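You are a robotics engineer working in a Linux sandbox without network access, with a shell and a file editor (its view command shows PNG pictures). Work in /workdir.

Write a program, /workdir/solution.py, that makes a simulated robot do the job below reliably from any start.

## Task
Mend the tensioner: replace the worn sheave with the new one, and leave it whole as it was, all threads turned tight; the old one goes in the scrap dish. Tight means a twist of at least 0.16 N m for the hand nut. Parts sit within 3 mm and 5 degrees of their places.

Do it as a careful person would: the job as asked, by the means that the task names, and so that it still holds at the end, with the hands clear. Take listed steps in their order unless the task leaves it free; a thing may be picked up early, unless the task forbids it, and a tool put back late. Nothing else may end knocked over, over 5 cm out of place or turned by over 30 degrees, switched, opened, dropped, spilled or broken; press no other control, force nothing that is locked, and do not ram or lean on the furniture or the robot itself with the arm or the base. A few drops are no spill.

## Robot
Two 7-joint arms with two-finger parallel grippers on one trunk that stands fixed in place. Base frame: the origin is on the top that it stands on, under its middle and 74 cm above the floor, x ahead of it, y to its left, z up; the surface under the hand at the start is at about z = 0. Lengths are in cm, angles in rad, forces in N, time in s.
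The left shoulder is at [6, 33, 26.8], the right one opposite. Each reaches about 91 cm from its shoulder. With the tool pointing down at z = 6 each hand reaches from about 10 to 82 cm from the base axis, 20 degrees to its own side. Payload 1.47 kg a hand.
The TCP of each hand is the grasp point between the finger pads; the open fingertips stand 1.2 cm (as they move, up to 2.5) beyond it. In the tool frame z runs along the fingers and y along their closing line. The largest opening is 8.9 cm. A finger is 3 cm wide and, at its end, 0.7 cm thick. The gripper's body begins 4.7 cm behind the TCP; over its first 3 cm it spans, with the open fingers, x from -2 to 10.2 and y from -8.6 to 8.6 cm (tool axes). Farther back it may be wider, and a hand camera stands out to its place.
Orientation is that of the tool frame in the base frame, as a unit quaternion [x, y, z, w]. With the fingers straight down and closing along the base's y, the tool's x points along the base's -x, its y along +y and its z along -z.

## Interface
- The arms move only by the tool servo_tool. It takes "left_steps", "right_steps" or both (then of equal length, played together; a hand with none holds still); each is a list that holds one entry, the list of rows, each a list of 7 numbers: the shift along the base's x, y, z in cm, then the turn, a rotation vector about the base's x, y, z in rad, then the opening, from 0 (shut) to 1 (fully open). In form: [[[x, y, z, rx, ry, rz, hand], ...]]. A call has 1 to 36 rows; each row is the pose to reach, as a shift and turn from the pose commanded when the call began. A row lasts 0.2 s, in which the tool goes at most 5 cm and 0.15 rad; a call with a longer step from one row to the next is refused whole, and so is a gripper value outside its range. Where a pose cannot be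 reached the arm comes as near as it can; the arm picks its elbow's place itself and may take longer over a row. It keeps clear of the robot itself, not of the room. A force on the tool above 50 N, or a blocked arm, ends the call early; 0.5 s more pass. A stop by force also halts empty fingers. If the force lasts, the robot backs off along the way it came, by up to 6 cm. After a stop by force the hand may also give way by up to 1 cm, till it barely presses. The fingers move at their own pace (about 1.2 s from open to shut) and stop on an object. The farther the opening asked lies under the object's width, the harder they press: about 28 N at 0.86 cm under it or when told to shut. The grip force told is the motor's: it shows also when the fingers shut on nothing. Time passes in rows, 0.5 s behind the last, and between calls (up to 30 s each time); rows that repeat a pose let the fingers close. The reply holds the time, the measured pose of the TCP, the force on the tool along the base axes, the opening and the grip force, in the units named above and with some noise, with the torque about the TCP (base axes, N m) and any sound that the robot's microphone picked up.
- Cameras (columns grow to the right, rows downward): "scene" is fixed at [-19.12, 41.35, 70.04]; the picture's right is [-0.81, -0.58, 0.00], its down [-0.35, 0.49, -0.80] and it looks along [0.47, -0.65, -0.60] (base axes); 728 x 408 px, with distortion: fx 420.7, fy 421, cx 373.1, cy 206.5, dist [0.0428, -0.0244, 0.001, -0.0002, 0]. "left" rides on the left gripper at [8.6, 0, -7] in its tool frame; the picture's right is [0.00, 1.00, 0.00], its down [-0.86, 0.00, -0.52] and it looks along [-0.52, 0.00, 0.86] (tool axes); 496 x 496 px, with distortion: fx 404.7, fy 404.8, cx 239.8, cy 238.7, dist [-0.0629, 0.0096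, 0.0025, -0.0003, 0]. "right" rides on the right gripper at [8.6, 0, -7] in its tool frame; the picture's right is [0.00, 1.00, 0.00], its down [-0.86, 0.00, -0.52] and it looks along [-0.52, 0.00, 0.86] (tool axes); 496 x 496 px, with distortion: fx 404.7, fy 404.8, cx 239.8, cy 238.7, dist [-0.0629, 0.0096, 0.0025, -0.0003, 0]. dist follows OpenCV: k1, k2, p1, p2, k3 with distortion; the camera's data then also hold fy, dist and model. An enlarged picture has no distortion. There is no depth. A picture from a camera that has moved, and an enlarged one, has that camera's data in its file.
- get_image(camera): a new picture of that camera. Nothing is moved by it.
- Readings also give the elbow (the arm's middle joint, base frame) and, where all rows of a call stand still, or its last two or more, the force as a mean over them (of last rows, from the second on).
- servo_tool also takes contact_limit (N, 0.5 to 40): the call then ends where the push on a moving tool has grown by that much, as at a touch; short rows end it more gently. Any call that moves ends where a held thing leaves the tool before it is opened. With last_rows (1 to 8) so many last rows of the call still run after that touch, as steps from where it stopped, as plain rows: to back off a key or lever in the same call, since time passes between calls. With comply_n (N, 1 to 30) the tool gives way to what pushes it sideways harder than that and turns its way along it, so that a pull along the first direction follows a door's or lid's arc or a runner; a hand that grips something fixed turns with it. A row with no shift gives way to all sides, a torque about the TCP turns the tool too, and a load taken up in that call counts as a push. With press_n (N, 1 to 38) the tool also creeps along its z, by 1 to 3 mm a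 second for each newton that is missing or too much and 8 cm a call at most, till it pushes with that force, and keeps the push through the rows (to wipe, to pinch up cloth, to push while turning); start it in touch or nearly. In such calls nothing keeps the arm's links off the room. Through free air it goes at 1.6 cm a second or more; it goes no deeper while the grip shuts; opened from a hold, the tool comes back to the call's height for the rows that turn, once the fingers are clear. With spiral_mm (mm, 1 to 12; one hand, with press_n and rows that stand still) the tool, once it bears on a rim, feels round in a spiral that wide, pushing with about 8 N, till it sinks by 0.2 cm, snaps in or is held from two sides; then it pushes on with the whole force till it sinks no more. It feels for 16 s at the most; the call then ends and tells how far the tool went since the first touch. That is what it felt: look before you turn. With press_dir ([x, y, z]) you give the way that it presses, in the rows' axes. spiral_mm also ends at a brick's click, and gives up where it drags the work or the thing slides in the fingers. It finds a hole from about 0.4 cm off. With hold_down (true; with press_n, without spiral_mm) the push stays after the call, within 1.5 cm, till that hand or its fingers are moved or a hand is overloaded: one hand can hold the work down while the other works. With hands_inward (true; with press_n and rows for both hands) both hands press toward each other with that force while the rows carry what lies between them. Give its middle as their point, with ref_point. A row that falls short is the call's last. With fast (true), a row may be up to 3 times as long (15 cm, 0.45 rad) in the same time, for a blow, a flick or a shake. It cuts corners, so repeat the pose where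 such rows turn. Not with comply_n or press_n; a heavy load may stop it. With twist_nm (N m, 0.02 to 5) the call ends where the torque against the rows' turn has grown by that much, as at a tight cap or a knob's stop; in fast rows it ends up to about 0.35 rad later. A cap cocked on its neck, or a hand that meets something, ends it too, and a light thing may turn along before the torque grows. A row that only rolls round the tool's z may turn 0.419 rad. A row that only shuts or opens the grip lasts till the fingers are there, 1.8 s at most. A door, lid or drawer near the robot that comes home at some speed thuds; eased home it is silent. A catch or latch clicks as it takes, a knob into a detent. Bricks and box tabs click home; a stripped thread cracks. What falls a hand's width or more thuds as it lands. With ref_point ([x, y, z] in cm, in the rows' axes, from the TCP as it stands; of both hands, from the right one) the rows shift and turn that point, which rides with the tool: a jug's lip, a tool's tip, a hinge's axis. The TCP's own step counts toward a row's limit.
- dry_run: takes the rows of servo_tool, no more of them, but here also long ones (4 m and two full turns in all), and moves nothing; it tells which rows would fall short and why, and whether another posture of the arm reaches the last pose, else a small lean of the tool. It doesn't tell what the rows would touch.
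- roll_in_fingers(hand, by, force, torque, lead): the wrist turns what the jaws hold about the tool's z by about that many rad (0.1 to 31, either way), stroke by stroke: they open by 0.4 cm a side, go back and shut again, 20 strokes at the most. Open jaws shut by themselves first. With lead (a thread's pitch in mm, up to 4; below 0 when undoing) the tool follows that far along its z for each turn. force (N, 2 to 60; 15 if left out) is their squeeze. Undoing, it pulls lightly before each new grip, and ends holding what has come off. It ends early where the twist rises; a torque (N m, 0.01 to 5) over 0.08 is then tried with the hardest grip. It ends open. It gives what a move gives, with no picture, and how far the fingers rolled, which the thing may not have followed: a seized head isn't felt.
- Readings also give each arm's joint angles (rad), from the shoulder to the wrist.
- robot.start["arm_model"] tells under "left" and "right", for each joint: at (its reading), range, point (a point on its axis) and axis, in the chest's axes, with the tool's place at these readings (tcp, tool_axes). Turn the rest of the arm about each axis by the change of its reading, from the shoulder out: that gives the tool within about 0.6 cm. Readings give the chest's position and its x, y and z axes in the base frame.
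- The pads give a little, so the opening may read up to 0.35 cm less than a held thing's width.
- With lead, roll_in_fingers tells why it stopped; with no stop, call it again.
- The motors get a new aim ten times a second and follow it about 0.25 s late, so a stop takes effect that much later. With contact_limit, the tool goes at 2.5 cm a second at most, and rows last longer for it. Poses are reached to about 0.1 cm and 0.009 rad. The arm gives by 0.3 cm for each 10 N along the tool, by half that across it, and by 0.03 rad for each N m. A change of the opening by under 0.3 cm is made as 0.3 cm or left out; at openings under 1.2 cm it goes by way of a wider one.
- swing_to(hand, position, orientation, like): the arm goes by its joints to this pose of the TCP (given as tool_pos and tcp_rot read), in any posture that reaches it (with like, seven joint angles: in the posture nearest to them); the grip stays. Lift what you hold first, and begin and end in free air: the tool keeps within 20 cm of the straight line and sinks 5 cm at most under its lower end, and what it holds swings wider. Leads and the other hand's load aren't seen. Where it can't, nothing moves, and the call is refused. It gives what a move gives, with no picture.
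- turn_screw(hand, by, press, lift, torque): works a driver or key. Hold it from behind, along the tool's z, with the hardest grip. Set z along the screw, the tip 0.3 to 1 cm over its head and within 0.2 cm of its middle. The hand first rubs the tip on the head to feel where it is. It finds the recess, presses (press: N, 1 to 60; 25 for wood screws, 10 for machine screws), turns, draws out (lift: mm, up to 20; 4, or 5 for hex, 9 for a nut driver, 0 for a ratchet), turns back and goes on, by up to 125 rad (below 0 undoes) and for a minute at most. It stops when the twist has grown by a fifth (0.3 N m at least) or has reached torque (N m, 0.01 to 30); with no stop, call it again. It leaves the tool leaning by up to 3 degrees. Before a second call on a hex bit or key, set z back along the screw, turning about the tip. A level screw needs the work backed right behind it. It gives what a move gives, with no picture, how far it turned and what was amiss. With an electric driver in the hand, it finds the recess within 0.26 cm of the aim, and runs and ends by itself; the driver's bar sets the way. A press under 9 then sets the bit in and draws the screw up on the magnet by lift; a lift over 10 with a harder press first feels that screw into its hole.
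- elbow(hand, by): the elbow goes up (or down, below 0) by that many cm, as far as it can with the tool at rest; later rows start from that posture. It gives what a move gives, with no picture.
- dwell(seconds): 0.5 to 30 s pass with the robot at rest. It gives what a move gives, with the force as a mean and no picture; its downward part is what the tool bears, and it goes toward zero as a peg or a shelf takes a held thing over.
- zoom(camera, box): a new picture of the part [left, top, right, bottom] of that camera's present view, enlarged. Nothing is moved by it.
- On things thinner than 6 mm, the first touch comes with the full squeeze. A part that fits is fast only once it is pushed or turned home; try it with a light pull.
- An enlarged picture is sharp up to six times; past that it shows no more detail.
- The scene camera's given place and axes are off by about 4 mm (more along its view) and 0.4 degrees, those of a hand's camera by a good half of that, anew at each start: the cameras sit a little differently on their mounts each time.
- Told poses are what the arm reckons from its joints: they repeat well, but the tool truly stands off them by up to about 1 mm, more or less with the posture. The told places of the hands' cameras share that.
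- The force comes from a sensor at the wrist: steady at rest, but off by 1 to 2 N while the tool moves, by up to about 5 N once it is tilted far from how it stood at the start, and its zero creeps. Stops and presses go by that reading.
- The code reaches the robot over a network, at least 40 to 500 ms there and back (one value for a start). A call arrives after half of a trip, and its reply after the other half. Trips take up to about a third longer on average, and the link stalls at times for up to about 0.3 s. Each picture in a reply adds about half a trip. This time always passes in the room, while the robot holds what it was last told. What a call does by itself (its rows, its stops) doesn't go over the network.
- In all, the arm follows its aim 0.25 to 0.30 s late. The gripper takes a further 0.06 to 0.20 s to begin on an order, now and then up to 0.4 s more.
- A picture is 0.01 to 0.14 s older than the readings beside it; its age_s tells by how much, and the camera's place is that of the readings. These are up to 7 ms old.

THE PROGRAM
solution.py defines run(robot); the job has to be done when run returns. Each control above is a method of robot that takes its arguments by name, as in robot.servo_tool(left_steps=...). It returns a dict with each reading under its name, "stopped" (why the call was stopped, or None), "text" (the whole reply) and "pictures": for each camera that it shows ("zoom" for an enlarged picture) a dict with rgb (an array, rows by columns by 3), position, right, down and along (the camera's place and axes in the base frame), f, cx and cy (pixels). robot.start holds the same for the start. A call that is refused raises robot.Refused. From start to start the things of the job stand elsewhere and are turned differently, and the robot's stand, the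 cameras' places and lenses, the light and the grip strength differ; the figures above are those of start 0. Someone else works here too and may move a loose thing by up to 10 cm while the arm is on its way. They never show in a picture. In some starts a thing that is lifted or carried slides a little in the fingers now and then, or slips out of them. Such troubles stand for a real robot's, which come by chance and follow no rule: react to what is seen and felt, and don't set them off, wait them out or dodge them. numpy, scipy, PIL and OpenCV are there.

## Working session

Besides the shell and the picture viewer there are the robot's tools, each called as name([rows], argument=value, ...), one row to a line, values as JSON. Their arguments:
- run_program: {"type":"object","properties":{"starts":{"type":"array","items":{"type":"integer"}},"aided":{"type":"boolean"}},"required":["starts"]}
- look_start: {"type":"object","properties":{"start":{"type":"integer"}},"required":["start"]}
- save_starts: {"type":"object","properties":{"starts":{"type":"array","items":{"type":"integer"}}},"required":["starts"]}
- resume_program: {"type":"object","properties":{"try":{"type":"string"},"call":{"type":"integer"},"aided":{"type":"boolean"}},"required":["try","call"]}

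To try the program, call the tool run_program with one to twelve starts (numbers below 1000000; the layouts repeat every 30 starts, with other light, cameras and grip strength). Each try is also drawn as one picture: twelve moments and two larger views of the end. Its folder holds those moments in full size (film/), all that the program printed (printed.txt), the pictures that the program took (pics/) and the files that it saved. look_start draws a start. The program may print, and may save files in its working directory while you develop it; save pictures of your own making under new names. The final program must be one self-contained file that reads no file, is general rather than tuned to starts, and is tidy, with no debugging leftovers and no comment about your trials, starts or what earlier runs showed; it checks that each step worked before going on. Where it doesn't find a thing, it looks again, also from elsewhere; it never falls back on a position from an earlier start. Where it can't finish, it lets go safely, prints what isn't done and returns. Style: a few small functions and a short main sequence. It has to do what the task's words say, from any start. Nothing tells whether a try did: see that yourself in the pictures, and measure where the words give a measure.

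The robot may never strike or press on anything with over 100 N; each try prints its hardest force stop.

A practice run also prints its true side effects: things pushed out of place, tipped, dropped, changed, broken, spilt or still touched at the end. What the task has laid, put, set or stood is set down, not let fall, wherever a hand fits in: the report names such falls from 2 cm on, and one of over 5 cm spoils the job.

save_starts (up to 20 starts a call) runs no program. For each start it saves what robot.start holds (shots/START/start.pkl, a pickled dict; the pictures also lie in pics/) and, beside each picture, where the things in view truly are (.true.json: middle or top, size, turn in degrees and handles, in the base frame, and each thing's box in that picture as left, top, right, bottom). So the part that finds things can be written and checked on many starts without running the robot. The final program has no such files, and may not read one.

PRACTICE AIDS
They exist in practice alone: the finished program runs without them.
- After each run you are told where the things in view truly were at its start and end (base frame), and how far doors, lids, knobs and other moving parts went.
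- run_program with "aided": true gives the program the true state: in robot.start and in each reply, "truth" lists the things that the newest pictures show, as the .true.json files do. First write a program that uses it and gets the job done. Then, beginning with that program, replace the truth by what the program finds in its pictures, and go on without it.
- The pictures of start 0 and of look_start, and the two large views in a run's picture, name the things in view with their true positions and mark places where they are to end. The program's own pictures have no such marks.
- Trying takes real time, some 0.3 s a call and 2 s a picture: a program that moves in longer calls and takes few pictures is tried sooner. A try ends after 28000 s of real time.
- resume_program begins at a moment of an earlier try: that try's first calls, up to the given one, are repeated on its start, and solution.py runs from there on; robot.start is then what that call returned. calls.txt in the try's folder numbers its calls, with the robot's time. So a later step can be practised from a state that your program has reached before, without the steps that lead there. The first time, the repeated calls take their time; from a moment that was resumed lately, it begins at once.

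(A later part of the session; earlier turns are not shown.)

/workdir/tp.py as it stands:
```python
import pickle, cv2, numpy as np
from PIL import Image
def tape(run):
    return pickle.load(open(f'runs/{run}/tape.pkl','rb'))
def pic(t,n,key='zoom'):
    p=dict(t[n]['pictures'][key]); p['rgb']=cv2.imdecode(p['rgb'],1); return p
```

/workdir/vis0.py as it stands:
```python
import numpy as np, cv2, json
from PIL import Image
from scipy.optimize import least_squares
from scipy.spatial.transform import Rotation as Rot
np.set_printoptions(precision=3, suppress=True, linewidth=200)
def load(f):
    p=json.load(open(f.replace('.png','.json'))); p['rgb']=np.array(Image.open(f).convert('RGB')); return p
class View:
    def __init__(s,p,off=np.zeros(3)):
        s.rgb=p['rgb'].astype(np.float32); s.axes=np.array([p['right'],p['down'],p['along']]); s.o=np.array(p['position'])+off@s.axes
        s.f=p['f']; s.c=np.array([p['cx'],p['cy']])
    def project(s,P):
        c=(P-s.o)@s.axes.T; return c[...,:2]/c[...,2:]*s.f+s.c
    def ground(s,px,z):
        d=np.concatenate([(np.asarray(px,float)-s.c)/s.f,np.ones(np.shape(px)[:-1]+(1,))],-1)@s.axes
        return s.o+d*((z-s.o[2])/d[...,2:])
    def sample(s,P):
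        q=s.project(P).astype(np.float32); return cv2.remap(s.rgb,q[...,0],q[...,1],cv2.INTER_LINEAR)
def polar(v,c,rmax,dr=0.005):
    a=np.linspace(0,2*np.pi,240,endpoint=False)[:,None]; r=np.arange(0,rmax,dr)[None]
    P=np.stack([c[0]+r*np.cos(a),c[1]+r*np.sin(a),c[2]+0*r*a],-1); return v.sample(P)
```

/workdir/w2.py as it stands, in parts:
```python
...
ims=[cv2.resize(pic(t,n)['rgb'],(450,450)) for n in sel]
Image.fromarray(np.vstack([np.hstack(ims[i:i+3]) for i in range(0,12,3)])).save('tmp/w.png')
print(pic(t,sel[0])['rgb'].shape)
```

```bash
cd /workdir; for s in 0 2 5 7 14 21; do echo "=== $s"; grep -E "INJECT|TRUTH|RETRY|find|STUCK" runs/027_start$s/log.txt | cut -c1-130 | awk '!/RETRY|find/ || c[$4 $5 $6 $7 $8 $9]++<2'; done
```

```text
=== 0
[55 94s 286r] INJECT cap row 3 of 6 [25.51  1.52 18.42]
   TRUTH thread cap [33.7, 2.0, 0.8] tilt 180 yaw -9.0
   TRUTH thread cap [33.7, 2.0, 0.8] tilt 180 yaw -9.0
[59 98s 303r] RETRY the cap slipped out of the fingers [25.5   1.43 18.4 ]
[83 139s 429r] find cap [34.  2.  0.]
[90 158s 493r] INJECT cap row 8 of 13 [16.55 -5.98 26.42]
   TRUTH thread cap [24.1, -3.2, 0.8] tilt 0 yaw -175.0
   TRUTH thread cap [24.1, -3.2, 0.8] tilt 0 yaw -175.0
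[94 163s 508r] RETRY the cap slipped out of the fingers [16.56 -5.99 26.43]
[118 203s 629r] find cap [24.5 -3.5  0. ]
[127 229s 705r] INJECT cap row 4 of 6 [27.11 10.57 26.48]
   TRUTH thread cap [11.1, 14.1, 0.8] tilt 90 yaw -104.0
   TRUTH thread cap [11.1, 14.1, 0.8] tilt 90 yaw -104.0
[153 272s 811r] find cap [11. 14.  0.]
[156 278s 826r] RETRY the cap isn't where it was [11.14 13.97  3.48]
[178 322s 926r] find cap [11. 14.  0.]
[181 327s 940r] RETRY the cap isn't where it was [11.   14.    3.51]
[281 524s 1338r] STUCK the cap can't be brought to its place
   TRUTH thread cap [11.1, 14.1, 0.8] tilt 90 yaw -104.0
   TRUTH thread cap [11.1, 14.1, 0.8] tilt 90 yaw -104.0
[336 654s 1657r] INJECT nut row 8 of 15 [42.28 16.29 30.41]
   TRUTH hand nut [42.9, 5.9, 0.7] tilt 0 yaw -133.0
   TRUTH hand nut [42.9, 5.9, 0.7] tilt 0 yaw -133.0
[340 659s 1670r] RETRY the nut slipped out of the fingers [42.27 16.26 30.44]
[364 699s 1762r] find nut [43.  6.  0.]
[366 705s 1775r] RETRY the left hand fell short [43.26  5.18  4.68]
[372 718s 1810r] RETRY the fingers missed the nut [43.19  5.76  6.69]
[378 730s 1842r] RETRY the fingers missed the nut [43.24  5.82  6.61]
[396 768s 1928r] STUCK the nut can't be brought to its place
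   TRUTH hand nut [43.0, 6.1, 0.7] tilt 0 yaw -122.0
   TRUTH hand nut [43.0, 6.1, 0.7] tilt 0 yaw -122.0
[408 790s 1987r] INJECT link row 8 of 15 [51.62 15.56 30.53]
   TRUTH guard link [46.6, 7.6, 0.9] tilt 20 yaw -132.0
   TRUTH guard link [46.6, 7.6, 0.9] tilt 20 yaw -132.0
[412 794s 1996r] RETRY the link slipped out of the fingers [51.63 15.56 30.52]
[436 834s 2081r] find link [46.  7.  0.]
[438 840s 2094r] RETRY the left hand fell short [46.41  6.19  4.72]
[447 863s 2146r] RETRY the link isn't where it was [45.11  9.24  3.33]
[469 911s 2252r] find link [46.  7.  0.]
[476 920s 2277r] RETRY the link isn't where it was [47.26  7.92  3.19]
[498 963s 2369r] find link [48.  9.  0.]
[508 992s 2426r] RETRY the fingers missed the link [47.77  8.06  6.37]
[514 1005s 2452r] RETRY the fingers missed the link [47.52  8.38  5.81]
[520 1018s 2481r] STUCK the link can't be brought to its place
   TRUTH guard link [47.6, 8.3, 0.6] tilt 3 yaw -117.0
   TRUTH guard link [47.6, 8.3, 0.6] tilt 3 yaw -117.0
[531 1042s 2555r] INJECT sheave row 9 of 18 [48.46 19.45 30.47]
   TRUTH line sheave [28.0, -15.0, 3.1] tilt 0 yaw -90.0
   TRUTH new sheave [13.4, 5.4, 0.9] tilt 0 yaw 66.0
   TRUTH line sheave [28.0, -15.0, 8.5] tilt 0 yaw -90.0
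   TRUTH line sheave [40.1, 7.7, 1.6] tilt 160 yaw 105.0
   TRUTH worn sheave [28.0, -15.0, 5.8] tilt 0 yaw -90.0
   TRUTH line sheave [28.0, -15.0, 3.1] tilt 0 yaw -90.0
   TRUTH new sheave [13.4, 5.4, 0.9] tilt 0 yaw 66.0
   TRUTH line sheave [28.0, -15.0, 8.5] tilt 0 yaw -90.0
   TRUTH line sheave [40.1, 7.7, 1.6] tilt 160 yaw 105.0
   TRUTH worn sheave [28.0, -15.0, 5.8] tilt 0 yaw -90.0
[535 1046s 2568r] RETRY the sheave slipped out of the fingers [48.45 19.44 30.44]
[559 1086s 2686r] find sheave [39.5  7.   0. ]
[562 1094s 2709r] RETRY the sheave isn't where it was [39.47  6.91  4.24]
[584 1138s 2836r] find sheave [39.5  7.5  0. ]
[587 1144s 2853r] RETRY the sheave isn't where it was [39.51  7.43  4.26]
[609 1187s 2952r] find sheave [39.5  7.5  0. ]
[687 1345s 3394r] STUCK the sheave can't be brought to its place
   TRUTH line sheave [28.0, -15.0, 3.1] tilt 0 yaw -90.0
   TRUTH new sheave [13.4, 5.4, 0.9] tilt 0 yaw 66.0
   TRUTH line sheave [28.0, -15.0, 8.5] tilt 0 yaw -90.0
   TRUTH line sheave [40.1, 7.7, 1.6] tilt 160 yaw 105.0
   TRUTH worn sheave [28.0, -15.0, 5.8] tilt 0 yaw -90.0
   TRUTH line sheave [28.0, -15.0, 3.1] tilt 0 yaw -90.0
   TRUTH new sheave [13.4, 5.4, 0.9] tilt 0 yaw 66.0
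   TRUTH line sheave [28.0, -15.0, 8.5] tilt 0 yaw -90.0
   TRUTH line sheave [40.1, 7.7, 1.6] tilt 160 yaw 105.0
   TRUTH worn sheave [28.0, -15.0, 5.8] tilt 0 yaw -90.0
[698 1369s 3483r] INJECT spacer row 8 of 19 [53.35 15.16 30.44]
[702 1374s 3499r] RETRY the spacer slipped out of the fingers [53.33 15.12 30.41]
[726 1414s 3613r] find spacer None
[746 1449s 3711r] find spacer None
[789 1529s 3937r] STUCK can't find the spacer
   TRUTH brass spacer [26.1, 67.0, -73.5] tilt 0 yaw 151.0
=== 2
[55 98s 294r] INJECT cap row 4 of 10 [ 40.06 -43.56  30.56]
   TRUTH thread cap [54.2, -34.1, 0.8] tilt 90 yaw -140.0
   TRUTH thread cap [54.2, -34.1, 0.8] tilt 90 yaw -140.0
[59 102s 312r] RETRY the cap slipped out of the fingers [ 40.   -43.58  30.49]
[83 144s 445r] find cap [ 54.  -34.5   0. ]
[85 150s 464r] RETRY the right hand fell short [ 55.19 -34.65  19.19]
[87 154s 477r] RETRY the right hand fell short [ 54.38 -34.62   5.39]
[95 189s 581r] STUCK the cap can't be brought to its place
   TRUTH thread cap [54.2, -34.1, 0.8] tilt 90 yaw -140.0
   TRUTH thread cap [54.2, -34.1, 0.8] tilt 90 yaw -140.0
[143 304s 985r] INJECT nut row 18 of 36 [ 30.25 -14.5   22.42]
   TRUTH hand nut [31.6, -17.7, 1.4] tilt 153 yaw -175.0
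   TRUTH hand nut [31.6, -17.7, 1.4] tilt 153 yaw -175.0
[147 308s 998r] RETRY the nut slipped out of the fingers [ 30.26 -14.52  22.43]
[171 349s 1100r] find nut [ 31.5 -17.5   0. ]
[174 357s 1123r] RETRY the nut isn't where it was [ 31.64 -17.26   3.78]
[196 402s 1221r] find nut [ 31.5 -17.5   0. ]
[199 410s 1240r] RETRY the nut isn't where it was [ 31.63 -17.28   3.77]
[299 622s 1738r] STUCK the nut can't be brought to its place
   TRUTH hand nut [31.6, -17.7, 1.4] tilt 153 yaw -175.0
   TRUTH hand nut [31.6, -17.7, 1.4] tilt 153 yaw -175.0
[311 642s 1818r] INJECT link row 2 of 12 [33.34 -7.82 30.53]
   TRUTH guard link [33.0, -14.1, 0.4] tilt 0 yaw -123.0
   TRUTH guard link [33.0, -14.1, 0.4] tilt 0 yaw -123.0
[315 647s 1830r] RETRY the link slipped out of the fingers [33.35 -7.87 30.5 ]
[339 688s 1932r] find link [ 32.5 -14.5   0. ]
[347 702s 1976r] RETRY the fingers missed the link [ 33.05 -13.99   4.07]
[353 717s 2011r] RETRY the fingers missed the link [ 32.96 -13.97   4.01]
[377 779s 2148r] STUCK the link can't be brought to its place
   TRUTH guard link [33.0, -14.1, 0.4] tilt 0 yaw -123.0
   TRUTH guard link [33.0, -14.1, 0.4] tilt 0 yaw -123.0
[388 800s 2211r] INJECT sheave row 3 of 15 [ 41.09 -37.64  30.46]
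   TRUTH line sheave [28.0, -25.0, 3.1] tilt 0 yaw -90.0
   TRUTH new sheave [19.0, -3.0, 0.9] tilt 0 yaw 35.0
   TRUTH line sheave [28.0, -25.0, 8.5] tilt 0 yaw -90.0
   TRUTH line sheave [28.5, -42.3, 0.9] tilt 180 yaw 84.0
   TRUTH worn sheave [28.0, -25.0, 5.8] tilt 0 yaw -90.0
   TRUTH line sheave [28.0, -25.0, 3.1] tilt 0 yaw -90.0
   TRUTH new sheave [19.0, -3.0, 0.9] tilt 0 yaw 35.0
   TRUTH line sheave [28.0, -25.0, 8.5] tilt 0 yaw -90.0
   TRUTH line sheave [28.5, -42.3, 0.9] tilt 180 yaw 84.0
   TRUTH worn sheave [28.0, -25.0, 5.8] tilt 0 yaw -90.0
[392 805s 2223r] RETRY the sheave slipped out of the fingers [ 41.09 -37.63  30.46]
[416 847s 2324r] find sheave [ 28.5 -42.    0. ]
[422 862s 2360r] RETRY the fingers missed the sheave [ 28.5  -42.19   4.57]
[428 877s 2391r] RETRY the fingers missed the sheave [ 28.51 -42.28   4.61]
[452 935s 2522r] STUCK the sheave can't be brought to its place
   TRUTH line sheave [28.0, -25.0, 3.1] tilt 0 yaw -90.0
   TRUTH new sheave [19.0, -3.0, 0.9] tilt 0 yaw 35.0
   TRUTH line sheave [28.0, -25.0, 8.5] tilt 0 yaw -90.0
   TRUTH line sheave [28.5, -42.3, 0.9] tilt 180 yaw 84.0
   TRUTH worn sheave [28.0, -25.0, 5.8] tilt 0 yaw -90.0
   TRUTH line sheave [28.0, -25.0, 3.1] tilt 0 yaw -90.0
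   TRUTH new sheave [19.0, -3.0, 0.9] tilt 0 yaw 35.0
   TRUTH line sheave [28.0, -25.0, 8.5] tilt 0 yaw -90.0
   TRUTH line sheave [28.5, -42.3, 0.9] tilt 180 yaw 84.0
   TRUTH worn sheave [28.0, -25.0, 5.8] tilt 0 yaw -90.0
[463 962s 2598r] INJECT spacer row 14 of 19 [ 48.09 -64.4   30.39]
   TRUTH brass spacer [45.9, -48.5, 0.5] tilt 0 yaw -118.0
[467 967s 2611r] RETRY the spacer slipped out of the fingers [ 47.99 -64.45  30.42]
[491 1010s 2747r] find spacer [ 46.  -48.5   0. ]
[497 1023s 2793r] RETRY the spacer slipped out of the fingers [ 45.84 -48.39  10.68]
[521 1065s 2907r] find spacer [ 46.  -48.5   0. ]
[528 1083s 2960r] INJECT spacer row 14 of 18 [ 43.55 -71.93  22.47]
   TRUTH brass spacer [47.5, -69.4, 0.5] tilt 0 yaw 136.0
   TRUTH brass spacer [47.5, -69.4, 0.5] tilt 0 yaw 136.0
=== 5
[55 101s 306r] INJECT cap row 2 of 6 [38.93  4.51 18.53]
   TRUTH thread cap [50.6, 5.1, 1.8] tilt 90 yaw 166.0
   TRUTH thread cap [50.6, 5.1, 1.8] tilt 90 yaw 166.0
[59 107s 326r] RETRY the cap slipped out of the fingers [38.98  4.51 18.52]
[83 150s 464r] find cap [51.  5.  0.]
[85 155s 499r] RETRY the left hand fell short [51.49  5.08 10.88]
[87 162s 548r] RETRY the left hand fell short [51.44  4.99 10.92]
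[95 188s 737r] STUCK the cap can't be brought to its place
   TRUTH thread cap [50.6, 5.1, 1.8] tilt 90 yaw 166.0
   TRUTH thread cap [50.6, 5.1, 1.8] tilt 90 yaw 166.0
[147 308s 1156r] INJECT nut row 16 of 29 [54.86 15.   18.39]
   TRUTH hand nut [58.1, 8.7, 1.3] tilt 157 yaw -24.0
   TRUTH hand nut [58.1, 8.7, 1.3] tilt 157 yaw -24.0
[151 313s 1166r] RETRY the nut slipped out of the fingers [54.88 14.99 18.41]
[175 356s 1246r] find nut [58.   8.5  0. ]
[178 362s 1261r] RETRY the nut isn't where it was [58.05  8.51  3.88]
[200 409s 1353r] find nut [58.   8.5  0. ]
[203 415s 1367r] RETRY the nut isn't where it was [58.09  8.41  3.9 ]
[303 628s 1871r] STUCK the nut can't be brought to its place
   TRUTH hand nut [58.1, 8.7, 1.3] tilt 157 yaw -24.0
   TRUTH hand nut [58.1, 8.7, 1.3] tilt 157 yaw -24.0
[315 647s 1952r] INJECT link row 6 of 8 [42.02 14.99 18.51]
   TRUTH guard link [43.6, 13.6, 0.4] tilt 0 yaw -148.0
   TRUTH guard link [43.6, 13.6, 0.4] tilt 0 yaw -148.0
[319 652s 1965r] RETRY the link slipped out of the fingers [42.04 14.98 18.52]
[343 695s 2060r] find link [43.5 13.5  0. ]
[350 711s 2099r] INJECT link row 1 of 5 [45.03 25.56 26.53]
   TRUTH guard link [44.7, 18.8, 0.4] tilt 0 yaw -146.0
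   TRUTH guard link [44.7, 18.8, 0.4] tilt 0 yaw -146.0
[354 716s 2112r] RETRY the link slipped out of the fingers [45.06 25.53 26.54]
[378 758s 2209r] find link [45. 19.  0.]
   TRUTH guard link [64.4, 25.4, 0.4] tilt 0 yaw -145.0
   TRUTH guard link [64.4, 25.4, 0.4] tilt 0 yaw -145.0
[400 808s 2359r] INJECT sheave row 3 of 7 [39.   -6.01 30.55]
   TRUTH line sheave [55.0, 2.0, 3.1] tilt 0 yaw -180.0
   TRUTH new sheave [62.3, 14.5, 0.9] tilt 0 yaw -16.0
   TRUTH line sheave [55.0, 2.0, 8.5] tilt 0 yaw -180.0
   TRUTH line sheave [41.7, 1.9, 0.9] tilt 0 yaw 163.0
   TRUTH worn sheave [55.0, 2.0, 5.8] tilt 0 yaw -180.0
   TRUTH line sheave [55.0, 2.0, 3.1] tilt 0 yaw -180.0
   TRUTH new sheave [62.3, 14.5, 0.9] tilt 0 yaw -16.0
   TRUTH line sheave [55.0, 2.0, 8.5] tilt 0 yaw -180.0
   TRUTH line sheave [41.7, 1.9, 0.9] tilt 0 yaw 163.0
   TRUTH worn sheave [55.0, 2.0, 5.8] tilt 0 yaw -180.0
[404 813s 2372r] RETRY the sheave slipped out of the fingers [39.01 -6.04 30.58]
[428 856s 2462r] find sheave [41.5  2.   0. ]
   TRUTH line sheave [55.0, 2.0, 3.1] tilt 0 yaw -180.0
   TRUTH new sheave [62.3, 14.5, 0.9] tilt 0 yaw -16.0
   TRUTH line sheave [55.0, 2.0, 8.5] tilt 0 yaw -180.0
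   TRUTH line sheave [28.4, -13.3, 0.9] tilt 0 yaw 92.0
   TRUTH worn sheave [55.0, 2.0, 5.8] tilt 0 yaw -180.0
   TRUTH line sheave [55.0, 2.0, 3.1] tilt 0 yaw -180.0
   TRUTH new sheave [62.3, 14.5, 0.9] tilt 0 yaw -16.0
   TRUTH line sheave [55.0, 2.0, 8.5] tilt 0 yaw -180.0
   TRUTH line sheave [28.4, -13.3, 0.9] tilt 0 yaw 92.0
   TRUTH worn sheave [55.0, 2.0, 5.8] tilt 0 yaw -180.0
[450 911s 2631r] INJECT spacer row 5 of 9 [34.46 12.02 18.56]
   TRUTH brass spacer [41.5, 8.5, 0.5] tilt 0 yaw 136.0
   TRUTH brass spacer [41.5, 8.5, 0.5] tilt 0 yaw 136.0
[454 916s 2647r] RETRY the spacer slipped out of the fingers [34.5  11.99 18.55]
[478 962s 2803r] find spacer [41.5  8.5  0. ]
[485 978s 2855r] INJECT spacer row 4 of 10 [67.51  8.36 18.42]
   TRUTH brass spacer [60.3, 13.0, 1.8] tilt 150 yaw -60.0
   TRUTH brass spacer [60.3, 13.0, 1.8] tilt 150 yaw -60.0
[489 984s 2868r] RETRY the spacer slipped out of the fingers [67.46  8.32 18.41]
[513 1028s 2974r] find spacer [49.5  3.5  0. ]
[523 1070s 3139r] STUCK the spacer can't be brought to its place
   TRUTH brass spacer [60.3, 13.0, 1.8] tilt 150 yaw -60.0
   TRUTH brass spacer [60.3, 13.0, 1.8] tilt 150 yaw -60.0
=== 7
[55 94s 283r] INJECT cap row 8 of 10 [19.53  3.06 18.54]
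   TRUTH thread cap [20.7, 2.1, 0.8] tilt 0 yaw -52.0
   TRUTH thread cap [20.7, 2.1, 0.8] tilt 0 yaw -52.0
[59 98s 297r] RETRY the cap slipped out of the fingers [19.54  3.05 18.53]
[83 138s 423r] find cap [20.5  2.   0. ]
[90 153s 473r] INJECT cap row 5 of 7 [39.1   7.49 22.44]
   TRUTH thread cap [37.8, 11.3, 0.8] tilt 90 yaw -10.0
   TRUTH thread cap [37.8, 11.3, 0.8] tilt 90 yaw -10.0
[94 157s 485r] RETRY the cap slipped out of the fingers [39.08  7.47 22.43]
[118 197s 605r] find cap [38.  11.5  0. ]
[121 204s 625r] RETRY the cap isn't where it was [37.92 11.46  3.45]
[143 249s 740r] find cap [38.  11.5  0. ]
[150 264s 778r] RETRY the fingers missed the cap [37.77 11.33  3.35]
[157 283s 824r] INJECT cap row 3 of 6 [47.95  7.51 26.47]
   TRUTH thread cap [48.8, 6.7, 0.8] tilt 0 yaw 19.0
   TRUTH thread cap [48.8, 6.7, 0.8] tilt 0 yaw 19.0
[185 327s 929r] find cap [49.   6.5  0. ]
[192 344s 976r] INJECT cap row 6 of 9 [25.55 10.48 22.52]
   TRUTH thread cap [17.9, 4.7, 0.8] tilt 90 yaw -49.0
   TRUTH thread cap [17.9, 4.7, 0.8] tilt 90 yaw -49.0
[220 389s 1084r] find cap [18.   4.5  0. ]
[223 395s 1096r] RETRY the cap isn't where it was [18.01  4.5   3.38]
[223 395s 1096r] STUCK the cap can't be brought to its place
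   TRUTH thread cap [17.9, 4.7, 0.8] tilt 90 yaw -49.0
   TRUTH thread cap [17.9, 4.7, 0.8] tilt 90 yaw -49.0
[271 504s 1360r] INJECT nut row 1 of 36 [ 30.92 -23.72  30.52]
   TRUTH hand nut [28.6, -45.6, 0.7] tilt 0 yaw 17.0
   TRUTH hand nut [28.6, -45.6, 0.7] tilt 0 yaw 17.0
[275 508s 1368r] RETRY the nut slipped out of the fingers [ 30.93 -23.7   30.51]
[299 549s 1437r] find nut [ 29.  -45.5   0. ]
[306 569s 1477r] INJECT nut row 12 of 15 [21.01 -5.96 30.53]
   TRUTH hand nut [24.0, -9.1, 0.7] tilt 0 yaw 86.0
   TRUTH hand nut [24.0, -9.1, 0.7] tilt 0 yaw 86.0
[310 573s 1485r] RETRY the nut slipped out of the fingers [21.05 -6.03 30.47]
[334 612s 1566r] find nut [24. -9.  0.]
[341 633s 1628r] INJECT nut row 27 of 35 [ 44.2  -62.41  30.44]
   TRUTH hand nut [38.9, -55.2, 0.7] tilt 0 yaw -127.0
   TRUTH hand nut [38.9, -55.2, 0.7] tilt 0 yaw -127.0
[369 676s 1731r] find nut [ 39.  -55.5   0. ]
[375 690s 1760r] RETRY the fingers missed the nut [ 39.03 -55.45   5.75]
[381 702s 1789r] RETRY the fingers missed the nut [ 38.93 -55.29   5.73]
[393 727s 1853r] STUCK the nut can't be brought to its place
   TRUTH hand nut [38.9, -55.2, 0.7] tilt 0 yaw -127.0
   TRUTH hand nut [38.9, -55.2, 0.7] tilt 0 yaw -127.0
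[405 751s 1923r] INJECT link row 11 of 22 [ 52.48 -50.44  30.45]
   TRUTH guard link [36.5, -38.4, 0.4] tilt 180 yaw -31.0
   TRUTH guard link [36.5, -38.4, 0.4] tilt 180 yaw -31.0
[409 755s 1933r] RETRY the link slipped out of the fingers [ 52.45 -50.4   30.44]
[433 793s 2019r] find link None
[453 826s 2092r] find link [ 35.5 -37.5   0. ]
[462 851s 2155r] INJECT link row 32 of 35 [  8.94 -68.96  30.46]
[466 855s 2166r] RETRY the link slipped out of the fingers [  8.96 -68.97  30.46]
[490 895s 2254r] find link [ 10.  -67.5   0. ]
   TRUTH guard link [58.5, 4.4, 0.4] tilt 180 yaw -140.0
   TRUTH guard link [58.5, 4.4, 0.4] tilt 180 yaw -140.0
[513 953s 2406r] INJECT sheave row 3 of 7 [37.49 -5.97 30.48]
   TRUTH line sheave [28.0, -20.0, 3.1] tilt 0 yaw -90.0
   TRUTH new sheave [28.6, 2.2, 0.9] tilt 0 yaw 172.0
   TRUTH line sheave [28.0, -20.0, 8.5] tilt 0 yaw -90.0
   TRUTH line sheave [35.4, -11.5, 1.8] tilt 13 yaw -106.0
   TRUTH worn sheave [28.0, -20.0, 5.8] tilt 0 yaw -90.0
   TRUTH line sheave [28.0, -20.0, 3.1] tilt 0 yaw -90.0
   TRUTH new sheave [28.6, 2.2, 0.9] tilt 0 yaw 172.0
   TRUTH line sheave [28.0, -20.0, 8.5] tilt 0 yaw -90.0
   TRUTH line sheave [35.4, -11.5, 1.8] tilt 13 yaw -106.0
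   TRUTH worn sheave [28.0, -20.0, 5.8] tilt 0 yaw -90.0
[517 957s 2416r] RETRY the sheave slipped out of the fingers [37.49 -5.99 30.46]
[541 997s 2508r] find sheave [ 35.5 -11.5   0. ]
[547 1012s 2540r] RETRY the fingers missed the sheave [ 35.22 -11.28   4.83]
[553 1026s 2570r] RETRY the fingers missed the sheave [ 35.36 -11.06   4.78]
[577 1083s 2743r] STUCK the sheave can't be brought to its place
   TRUTH line sheave [28.0, -20.0, 3.1] tilt 0 yaw -90.0
   TRUTH line sheave [28.0, -20.0, 8.5] tilt 0 yaw -90.0
   TRUTH line sheave [35.7, -11.1, 1.8] tilt 12 yaw -105.0
   TRUTH worn sheave [28.0, -20.0, 5.8] tilt 0 yaw -90.0
   TRUTH line sheave [28.0, -20.0, 3.1] tilt 0 yaw -90.0
   TRUTH line sheave [28.0, -20.0, 8.5] tilt 0 yaw -90.0
   TRUTH line sheave [35.7, -11.1, 1.8] tilt 12 yaw -105.0
   TRUTH worn sheave [28.0, -20.0, 5.8] tilt 0 yaw -90.0
[588 1103s 2817r] INJECT spacer row 4 of 9 [43.52 -0.09 30.57]
   TRUTH brass spacer [73.0, 25.8, 0.5] tilt 0 yaw 162.0
[592 1107s 2827r] RETRY the spacer slipped out of the fingers [43.52 -0.11 30.57]
[616 1147s 2920r] find spacer None
[636 1180s 3002r] find spacer None
[678 1254s 3211r] STUCK can't find the spacer
   TRUTH brass spacer [73.0, 25.8, 0.5] tilt 0 yaw 162.0
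=== 14
[55 105s 321r] INJECT cap row 2 of 6 [ 30.12 -17.98  22.51]
   TRUTH thread cap [26.5, -13.9, 0.8] tilt 180 yaw 98.0
   TRUTH thread cap [26.5, -13.9, 0.8] tilt 180 yaw 98.0
[59 111s 340r] RETRY the cap slipped out of the fingers [ 30.09 -17.96  22.48]
[83 156s 486r] find cap [ 26.5 -14.5   0. ]
[91 172s 534r] RETRY the fingers missed the cap [ 26.71 -13.8    3.92]
[98 194s 651r] INJECT cap row 6 of 14 [41.81 13.47 30.51]
   TRUTH thread cap [39.8, 4.4, 0.8] tilt 180 yaw 121.0
   TRUTH thread cap [39.8, 4.4, 0.8] tilt 180 yaw 121.0
[102 199s 667r] RETRY the cap slipped out of the fingers [41.8  13.44 30.51]
[124 240s 777r] find cap [40.  4.  0.]
[131 257s 822r] INJECT cap row 3 of 8 [51.01 22.55 30.41]
   TRUTH thread cap [45.8, 10.9, 0.8] tilt 0 yaw 174.0
   TRUTH thread cap [45.8, 10.9, 0.8] tilt 0 yaw 174.0
[157 303s 926r] find cap [46.  10.5  0. ]
[164 323s 984r] INJECT cap row 5 of 16 [46.22 22.33 30.51]
   TRUTH thread cap [46.3, 18.7, 0.8] tilt 0 yaw 144.0
   TRUTH thread cap [46.3, 18.7, 0.8] tilt 0 yaw 144.0
[192 372s 1103r] find cap [46.5 18.5  0. ]
   TRUTH thread cap [31.4, 12.1, 0.8] tilt 0 yaw 131.0
   TRUTH thread cap [31.4, 12.1, 0.8] tilt 0 yaw 131.0
[255 523s 1466r] INJECT nut row 15 of 19 [43.55 37.56 30.53]
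[259 528s 1477r] RETRY the nut slipped out of the fingers [43.55 37.52 30.48]
[281 568s 1552r] find nut [36.  51.5  0. ]
[288 588s 1605r] INJECT nut row 7 of 15 [48.67 38.78 30.54]
   TRUTH hand nut [48.1, 49.0, 0.7] tilt 0 yaw 22.0
   TRUTH hand nut [48.1, 49.0, 0.7] tilt 0 yaw 22.0
[292 594s 1618r] RETRY the nut slipped out of the fingers [48.6  38.84 30.53]
[316 636s 1720r] find nut [48. 49.  0.]
[323 660s 1784r] INJECT nut row 26 of 30 [ 33.07 -25.48  30.48]
   TRUTH hand nut [40.5, -12.6, 0.7] tilt 0 yaw 128.0
   TRUTH hand nut [40.5, -12.6, 0.7] tilt 0 yaw 128.0
[351 709s 1911r] find nut [ 41. -13.   0.]
[357 723s 1945r] RETRY the fingers missed the nut [ 40.76 -12.72   4.25]
[363 739s 1978r] RETRY the fingers missed the nut [ 40.59 -12.62   4.1 ]
[375 771s 2050r] STUCK the nut can't be brought to its place
   TRUTH hand nut [40.5, -12.6, 0.7] tilt 0 yaw 128.0
   TRUTH hand nut [40.5, -12.6, 0.7] tilt 0 yaw 128.0
[387 796s 2123r] INJECT link row 16 of 19 [51.05 44.95 30.52]
   TRUTH guard link [51.2, 40.7, 0.4] tilt 0 yaw -59.0
   TRUTH guard link [51.2, 40.7, 0.4] tilt 0 yaw -59.0
[391 801s 2136r] RETRY the link slipped out of the fingers [51.05 44.94 30.51]
[413 842s 2228r] find link [51. 41.  0.]
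[420 859s 2276r] INJECT link row 4 of 6 [37.53 46.5  30.51]
   TRUTH guard link [41.2, 42.0, 0.4] tilt 0 yaw -64.0
   TRUTH guard link [41.2, 42.0, 0.4] tilt 0 yaw -64.0
[424 864s 2289r] RETRY the link slipped out of the fingers [37.54 46.5  30.49]
[446 905s 2384r] find link [41.5 42.   0. ]
   TRUTH guard link [23.9, 10.6, 0.4] tilt 0 yaw -136.0
   TRUTH guard link [23.9, 10.6, 0.4] tilt 0 yaw -136.0
[468 956s 2536r] INJECT sheave row 3 of 15 [43.09  1.01 30.54]
   TRUTH line sheave [23.0, -5.0, 3.1] tilt 0 yaw -90.0
   TRUTH new sheave [31.7, 32.2, 0.9] tilt 0 yaw -7.0
   TRUTH line sheave [23.0, -5.0, 8.5] tilt 0 yaw -90.0
   TRUTH line sheave [33.9, -3.4, 1.6] tilt 9 yaw -83.0
   TRUTH worn sheave [23.0, -5.0, 5.8] tilt 0 yaw -90.0
   TRUTH line sheave [23.0, -5.0, 3.1] tilt 0 yaw -90.0
   TRUTH new sheave [31.7, 32.2, 0.9] tilt 0 yaw -7.0
   TRUTH line sheave [23.0, -5.0, 8.5] tilt 0 yaw -90.0
   TRUTH line sheave [33.9, -3.4, 1.6] tilt 9 yaw -83.0
   TRUTH worn sheave [23.0, -5.0, 5.8] tilt 0 yaw -90.0
[472 961s 2550r] RETRY the sheave slipped out of the fingers [43.07  0.98 30.48]
[496 1005s 2655r] find sheave [34.5 -3.5  0. ]
[502 1020s 2718r] RETRY the fingers missed the sheave [34.03 -3.2   4.8 ]
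[508 1036s 2776r] RETRY the fingers missed the sheave [33.93 -3.24  4.86]
[532 1099s 2955r] STUCK the sheave can't be brought to its place
   TRUTH line sheave [23.0, -5.0, 3.1] tilt 0 yaw -90.0
   TRUTH new sheave [31.7, 32.2, 0.9] tilt 0 yaw -7.0
   TRUTH line sheave [23.0, -5.0, 8.5] tilt 0 yaw -89.0
   TRUTH line sheave [34.3, -3.8, 1.5] tilt 8 yaw -81.0
   TRUTH worn sheave [23.0, -5.0, 5.8] tilt 0 yaw -90.0
   TRUTH line sheave [23.0, -5.0, 3.1] tilt 0 yaw -90.0
   TRUTH new sheave [31.7, 32.2, 0.9] tilt 0 yaw -7.0
   TRUTH line sheave [23.0, -5.0, 8.5] tilt 0 yaw -89.0
   TRUTH line sheave [34.3, -3.8, 1.5] tilt 8 yaw -81.0
   TRUTH worn sheave [23.0, -5.0, 5.8] tilt 0 yaw -90.0
[543 1120s 3029r] INJECT spacer row 2 of 11 [40.55  5.3  30.45]
   TRUTH brass spacer [38.4, -0.8, 1.0] tilt 39 yaw 164.0
[547 1126s 3044r] RETRY the spacer slipped out of the fingers [40.5   5.28 30.43]
[571 1169s 3165r] find spacer None
[591 1206s 3279r] find spacer None
[614 1256s 3419r] find spacer [39.5 -1.   0. ]
[620 1276s 3479r] RETRY the spacer isn't where it was [39.5  -1.01  3.38]
[642 1324s 3619r] find spacer [39.  -0.5  0. ]
[652 1349s 3693r] RETRY the fingers missed the spacer [38.25 -0.74  4.13]
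[658 1365s 3745r] RETRY the fingers missed the spacer [38.26 -0.93  4.18]
[661 1375s 3772r] RETRY the spacer isn't where it was [38.19 -1.06  3.28]
[746 1547s 4287r] STUCK can't find the spacer
=== 21
[55 112s 329r] INJECT cap row 1 of 6 [ 28.59 -18.03  22.5 ]
   TRUTH thread cap [30.7, -24.3, 0.8] tilt 90 yaw -158.0
   TRUTH thread cap [30.7, -24.3, 0.8] tilt 90 yaw -158.0
[59 118s 348r] RETRY the cap slipped out of the fingers [ 28.54 -17.96  22.43]
[83 165s 496r] find cap [ 30.5 -24.5   0. ]
[90 187s 577r] INJECT cap row 13 of 20 [43.51 21.32 30.51]
   TRUTH thread cap [31.7, 14.0, 0.8] tilt 90 yaw 171.0
   TRUTH thread cap [31.7, 14.0, 0.8] tilt 90 yaw 171.0
[94 193s 597r] RETRY the cap slipped out of the fingers [43.54 21.28 30.5 ]
[116 236s 721r] find cap [32. 14.  0.]
[119 242s 738r] RETRY the cap isn't where it was [32.06 13.95  3.58]
[141 293s 854r] find cap [31.5 14.   0. ]
[144 299s 871r] RETRY the cap isn't where it was [31.51 13.99  3.48]
[166 350s 990r] find cap [32. 14.  0.]
[219 471s 1242r] STUCK the cap can't be brought to its place
   TRUTH thread cap [31.7, 14.0, 0.8] tilt 90 yaw 171.0
   TRUTH thread cap [31.7, 14.0, 0.8] tilt 90 yaw 171.0
[271 600s 1534r] INJECT nut row 10 of 15 [49.48 28.41 30.47]
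   TRUTH hand nut [46.2, 19.3, 0.7] tilt 0 yaw 161.0
   TRUTH hand nut [46.2, 19.3, 0.7] tilt 0 yaw 161.0
[275 606s 1546r] RETRY the nut slipped out of the fingers [49.46 28.4  30.49]
[297 648s 1647r] find nut [46.  19.5  0. ]
[304 668s 1700r] INJECT nut row 6 of 11 [43.54 34.49 30.51]
   TRUTH hand nut [43.4, 33.5, 0.7] tilt 180 yaw -65.0
   TRUTH hand nut [43.4, 33.5, 0.7] tilt 180 yaw -65.0
[308 674s 1714r] RETRY the nut slipped out of the fingers [43.54 34.47 30.52]
[330 716s 1812r] find nut [43.5 33.5  0. ]
   TRUTH hand nut [46.3, 41.9, 0.7] tilt 180 yaw -58.0
   TRUTH hand nut [46.3, 41.9, 0.7] tilt 180 yaw -58.0
[352 771s 1982r] INJECT link row 9 of 19 [43.11 31.9  30.44]
   TRUTH guard link [43.6, 21.5, 0.4] tilt 0 yaw -86.0
   TRUTH guard link [43.6, 21.5, 0.4] tilt 0 yaw -86.0
[356 777s 1997r] RETRY the link slipped out of the fingers [43.12 31.84 30.43]
[380 823s 2101r] find link [43.5 22.   0. ]
[387 841s 2146r] INJECT link row 3 of 5 [31.55 21.02 30.46]
   TRUTH guard link [33.6, 20.3, 0.4] tilt 0 yaw -110.0
   TRUTH guard link [33.6, 20.3, 0.4] tilt 0 yaw -110.0
[391 846s 2158r] RETRY the link slipped out of the fingers [31.56 21.01 30.45]
[413 889s 2253r] find link [34.  20.5  0. ]
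   TRUTH guard link [54.0, 45.0, 0.4] tilt 0 yaw -46.0
   TRUTH guard link [54.0, 45.0, 0.4] tilt 0 yaw -46.0
[434 949s 2424r] INJECT sheave row 10 of 14 [54.01 19.47 30.53]
   TRUTH line sheave [23.0, -5.0, 3.1] tilt 0 yaw -90.0
   TRUTH new sheave [24.7, 11.6, 0.9] tilt 0 yaw 114.0
   TRUTH line sheave [23.0, -5.0, 8.5] tilt 0 yaw -90.0
   TRUTH line sheave [52.1, 7.6, 1.2] tilt 0 yaw -25.0
   TRUTH worn sheave [23.0, -5.0, 5.8] tilt 0 yaw -90.0
   TRUTH line sheave [23.0, -5.0, 3.1] tilt 0 yaw -90.0
   TRUTH new sheave [24.7, 11.6, 0.9] tilt 0 yaw 114.0
   TRUTH line sheave [23.0, -5.0, 8.5] tilt 0 yaw -90.0
   TRUTH line sheave [52.1, 7.6, 1.2] tilt 0 yaw -25.0
   TRUTH worn sheave [23.0, -5.0, 5.8] tilt 0 yaw -90.0
[438 954s 2436r] RETRY the sheave slipped out of the fingers [53.98 19.4  30.51]
[462 1001s 2538r] find sheave [52.5  9.   0. ]
[465 1009s 2561r] RETRY the sheave isn't where it was [52.36  8.73  4.36]
[487 1060s 2699r] find sheave [55.5  9.5  0. ]
[490 1068s 2732r] RETRY the sheave isn't where it was [55.43  9.45  4.36]
[512 1118s 2878r] find sheave [58. 11.  0.]
[541 1185s 3056r] find sheave [59. 12.  0.]
[543 1194s 3082r] RETRY the left hand fell short [58.92 12.1   7.08]
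[545 1202s 3105r] RETRY the left hand fell short [58.99 12.25  6.58]
[547 1211s 3132r] STUCK the sheave can't be brought to its place
   TRUTH line sheave [23.0, -5.0, 3.1] tilt 0 yaw -90.0
   TRUTH new sheave [24.7, 11.6, 0.9] tilt 0 yaw 114.0
   TRUTH line sheave [23.0, -5.0, 8.5] tilt 0 yaw -90.0
   TRUTH line sheave [58.3, 9.5, 1.2] tilt 0 yaw -46.0
   TRUTH worn sheave [23.0, -5.0, 5.8] tilt 0 yaw -90.0
   TRUTH line sheave [23.0, -5.0, 3.1] tilt 0 yaw -90.0
   TRUTH new sheave [24.7, 11.6, 0.9] tilt 0 yaw 114.0
   TRUTH line sheave [23.0, -5.0, 8.5] tilt 0 yaw -90.0
   TRUTH line sheave [58.3, 9.5, 1.2] tilt 0 yaw -46.0
   TRUTH worn sheave [23.0, -5.0, 5.8] tilt 0 yaw -90.0
[558 1238s 3245r] INJECT spacer row 3 of 14 [34.2   6.22 30.42]
[562 1244s 3265r] RETRY the spacer slipped out of the fingers [34.17  6.21 30.43]
[586 1290s 3401r] find spacer [66. 17.  0.]
[589 1298s 3423r] RETRY the spacer isn't where it was [65.98 17.07  3.23]
[611 1348s 3570r] find spacer [66. 17.  0.]
[614 1355s 3592r] RETRY the spacer isn't where it was [66.02 17.01  3.23]
[714 1585s 4249r] STUCK the spacer can't be brought to its place
```

```bash
cd /workdir && tail -25 runs/027_start2/log.txt | cut -c1-220; cat t7.py off.py; for d in runs/0*; do grep -l -i "slipped\|left the tool\|leaves the tool" $d/printed.txt 2>/dev/null; done; grep -h ">>" runs/026_start42/log.txt | grep -i -v "force on the tool changed" | cut -c1-200 | head -20
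```

```text
  File "solution.py", line 546, in look_round
    yield panorama(looker)
          ~~~~~~~~^^^^^^^^
  File "solution.py", line 498, in panorama
    hand.swing(here, turn, 0.0)
    ~~~~~~~~~~^^^^^^^^^^^^^^^^^
  File "solution.py", line 439, in swing
    return self.follow(points - rotations.apply([pinch(each) for each in tilts]), rotations)
           ~~~~~~~~~~~^^^^^^^^^^^^^^^^^^^^^^^^^^^^^^^^^^^^^^^^^^^^^^^^^^^^^^^^^^^^^^^^^^^^^^
  File "solution.py", line 390, in follow
    if self.rows(np.hstack([places[some] - self.reading("tool_pos"), turns]), **options):
       ~~~~~~~~~^^^^^^^^^^^^^^^^^^^^^^^^^^^^^^^^^^^^^^^^^^^^^^^^^^^^^^^^^^^^^^^^^^^^^^^^
  File "solution.py", line 1041, in rows
    return _rows(self, rows, **options)
  File "solution.py", line 380, in rows
    self.reply = self.robot.servo_tool(**{f"{self.side}_steps": [steps]}, **options)
                 ~~~~~~~~~~~~~~~~~~~~~^^^^^^^^^^^^^^^^^^^^^^^^^^^^^^^^^^^^^^^^^^^^^^
  File "solution.py", line 1000, in call
    r = getattr(s.robot, name)(**k); r['_name'] = name; r['_args'] = k
           ~~~~~~~~~~~~^^
Refused: row 1 steps farther than a row can; nothing moved
from off import *
import types,sys,time,pickle
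exec(open('solution.py').read())
ims=[]
def views_of(ps):
    vs=[]
    for side in (0,1):
        P=ps[8*side:8*side+8]; ref=np.median([p['rgb'][:200:4,::4] for p in P],(0,1,2)); V=[View(p,ref,np.zeros(3)) for p in P]
        fingers = ndimage.binary_dilation(np.max([view.rgb for view in V], (0, 3)) < 0.5, iterations=3)
        for v in V: v.shown=~fingers
        vs+=V
    return vs
def panos():
    got={n:pano(n) for n in STARTS}
    for f in sorted(glob.glob('runs/*/tape.pkl')):
        n=int(f.split('start')[1].split('/')[0])%30
        if n in got: continue
        t=pickle.load(open(f,'rb')); ps=[dict(r['pictures']['zoom']) for r in t if r.get('_name')=='zoom'][:16]
        for p in ps: p['rgb']=cv2.imdecode(p['rgb'],1)
        if len(ps)==16: got[n]=ps
    return dict(sorted(got.items()))
if __name__=='__main__':
  for n,ps in panos().items():
    if sys.argv[1:] and str(n) not in sys.argv[1:]: continue
    vs=views_of(ps)
    t=time.time(); b=Bench(vs); R=types.SimpleNamespace(start=None); hands=[Hand(R,'left'),Hand(R,'right')]
    hands[0].other, hands[1].other = hands[::-1]
    if b.missing: print(n,b.missing); continue
    sp=Part(SHEAVE,b.spare); b.loose.append(sp); out=[]
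    for x in hands: x.home=choose_home(x,b)
    _DEV['f']=sys.stdout
    h=choose_worker(hands,b); hp=h.other
    _DEV['f']=open('/dev/null','w')
    fl=at_height(b.dish,.4); T=truth(n)
    for k,z in STACK[::-1][:8]:
        b.top=z
        if z==4.9 and suits(h,b,SHEAVE,fl): break
        p=Part(k,None); p.place,tn=free_spot(b,k,h,z==4.9)
        out.append('%.1f/%d/%.1f'%(h.ease(b,p.place[None]+k.grip*UP,np.array([tn]),k.tilt)[0],span(p.place-h.shoulder),tn)); b.loose.append(p)
    print(n,h.side,round(h.usual_turn,2),*out,'spare',np.array([h.best_turn(b,SHEAVE,sp.place),hp.best_turn(b,SHEAVE,sp.place)]).ravel(),'dish',np.array([h.best_turn(b,SHEAVE,fl),hp.best_turn(b,SHEAVE,fl)]).ravel(),'relay',np.array(hp.best_turn(b,SHEAVE,p.place)),'err',*[round(span(x-T[k]['centre']),1) for x,k in((b.axle,'thread cap'),(b.dish,'scrap dish')) if k in T])
    im=np.dstack([(np.minimum(b.to_tall,1)+np.minimum(b.room,1))*90]*3).astype(np.uint8).copy()
    px=lambda p:(int((p[1]+90)*2),int((p[0]+15)*2))
    for p in b.loose: cv2.circle(im,px(p.place),int(p.kind.radius*2),{'cap':(255,255,0),'nut':(0,0,0),'link':(0,0,255),'spacer':(0,160,0)}.get(p.kind.name,(255,128,0) if p is not sp else (255,0,255)),-1)
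    if len(out)==8: cv2.circle(im,px(p.place),9,(110,60,20),-1)
    for x in hands: cv2.line(im,px(x.shoulder),px(x.home),(255,0,0) if x is h else (0,0,0),3)
    cv2.circle(im,px(b.axle),9,(255,128,0),1); cv2.circle(im,px(b.dish),14,(255,0,0),1)
    im=im[::-1,::-1].copy(); cv2.putText(im,str(n),(3,14),0,.5,(255,255,255),1); ims.append(im)
  while len(ims)%4: ims.append(ims[0]*0)
  Image.fromarray(np.vstack([np.hstack(ims[i:i+4]) for i in range(0,len(ims),4)])).save('tmp/m.png')
import glob, json, numpy as np
from vis0 import load
def truth(n):
    out={}
    for f in glob.glob(f'shots/{n%30}/pics/*.true.json'):
        for t in json.load(open(f))['things']:
            k=t['name']
            if k=='line sheave': k+=str(round(t['centre'][2]))
            out[k]=t
    return out
def pano(n):
    fs=sorted(glob.glob(f'runs/012_start{n}/pics/*zoom.png'))
    return [load(f) for f in fs]
STARTS=[0,1,3,4,5,6,7,9,12,13,14,22,25]
STARTS=[s for s in STARTS if glob.glob(f'runs/012_start{s}')]
runs/021_start5/printed.txt
runs/026_start33/printed.txt
runs/026_start42/printed.txt
runs/027_start0/printed.txt
runs/027_start14/printed.txt
runs/027_start2/printed.txt
runs/027_start21/printed.txt
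runs/027_start5/printed.txt
runs/027_start7/printed.txt
[52]   >> heard: pop
[102]   >> fingers rolled: -5.411 | strokes: 2 | stopped: it has come off its thread and is still held
[122]   >> stopped in row 21 (right hand): the held thing left the tool; the commanded pose is now the measured one
[167]   >> stopped in row 10 (right hand): the held thing left the tool; the commanded pose is now the measured one
[171]   >> right hand out of reach, approached as far as the arm can: row 9 (row 9: the arm is stretched; short by 1.6 cm and 0.0 rad)
[235]   >> stopped in row 18 (right hand): the held thing left the tool; the commanded pose is now the measured one
[345]   >> stopped in row 5 (right hand): the held thing left the tool; the commanded pose is now the measured one
[383]   >> the right tool went since the first touch: [-0.02, -0.02, -1.13] | stopped in row 3 (right hand): it sank and bears again, or is held from two sides; the commanded pose is now the measured 
[431]   >> fingers rolled: 6.056 | strokes: 4 | stopped: the twist at the wrist rose to the torque asked for
[447]   >> the right tool went since the first touch: [-0.1, 0.12, -0.43] | stopped in row 3 (right hand): it sank and bears again, or is held from two sides; the commanded pose is now the measured on
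[454]   >> heard: snap
```

```bash
cd /workdir && cat > w3.py <<'EOF'
from tp import *
import re,sys
sel=[('027_start0',86),('027_start0',156),('027_start0',181),('027_start7',121),('027_start7',223),('027_start21',119),('027_start14',86),('027_start2',174),('027_start5',178),('027_start21',333),('027_start2',419),('027_start7',544),('027_start14',499),('027_start0',562),('027_start14',620),('027_start21',465)]
T={}
ims=[]
for r,n in sel:
    t=T.setdefault(r,None) or T.__setitem__(r,tape(r)) or T[r]
    while t[n].get('_name')!='zoom': n+=1
    im=cv2.resize(pic(t,n)['rgb'],(400,400)); cv2.putText(im,f'{r[4:]} {n}',(3,14),0,.5,(255,255,255),1); ims.append(im)
Image.fromarray(np.vstack([np.hstack(ims[i:i+4]) for i in range(0,16,4)])).save('tmp/w.png')
EOF
python3 w3.py
```

```text
(no output)
```

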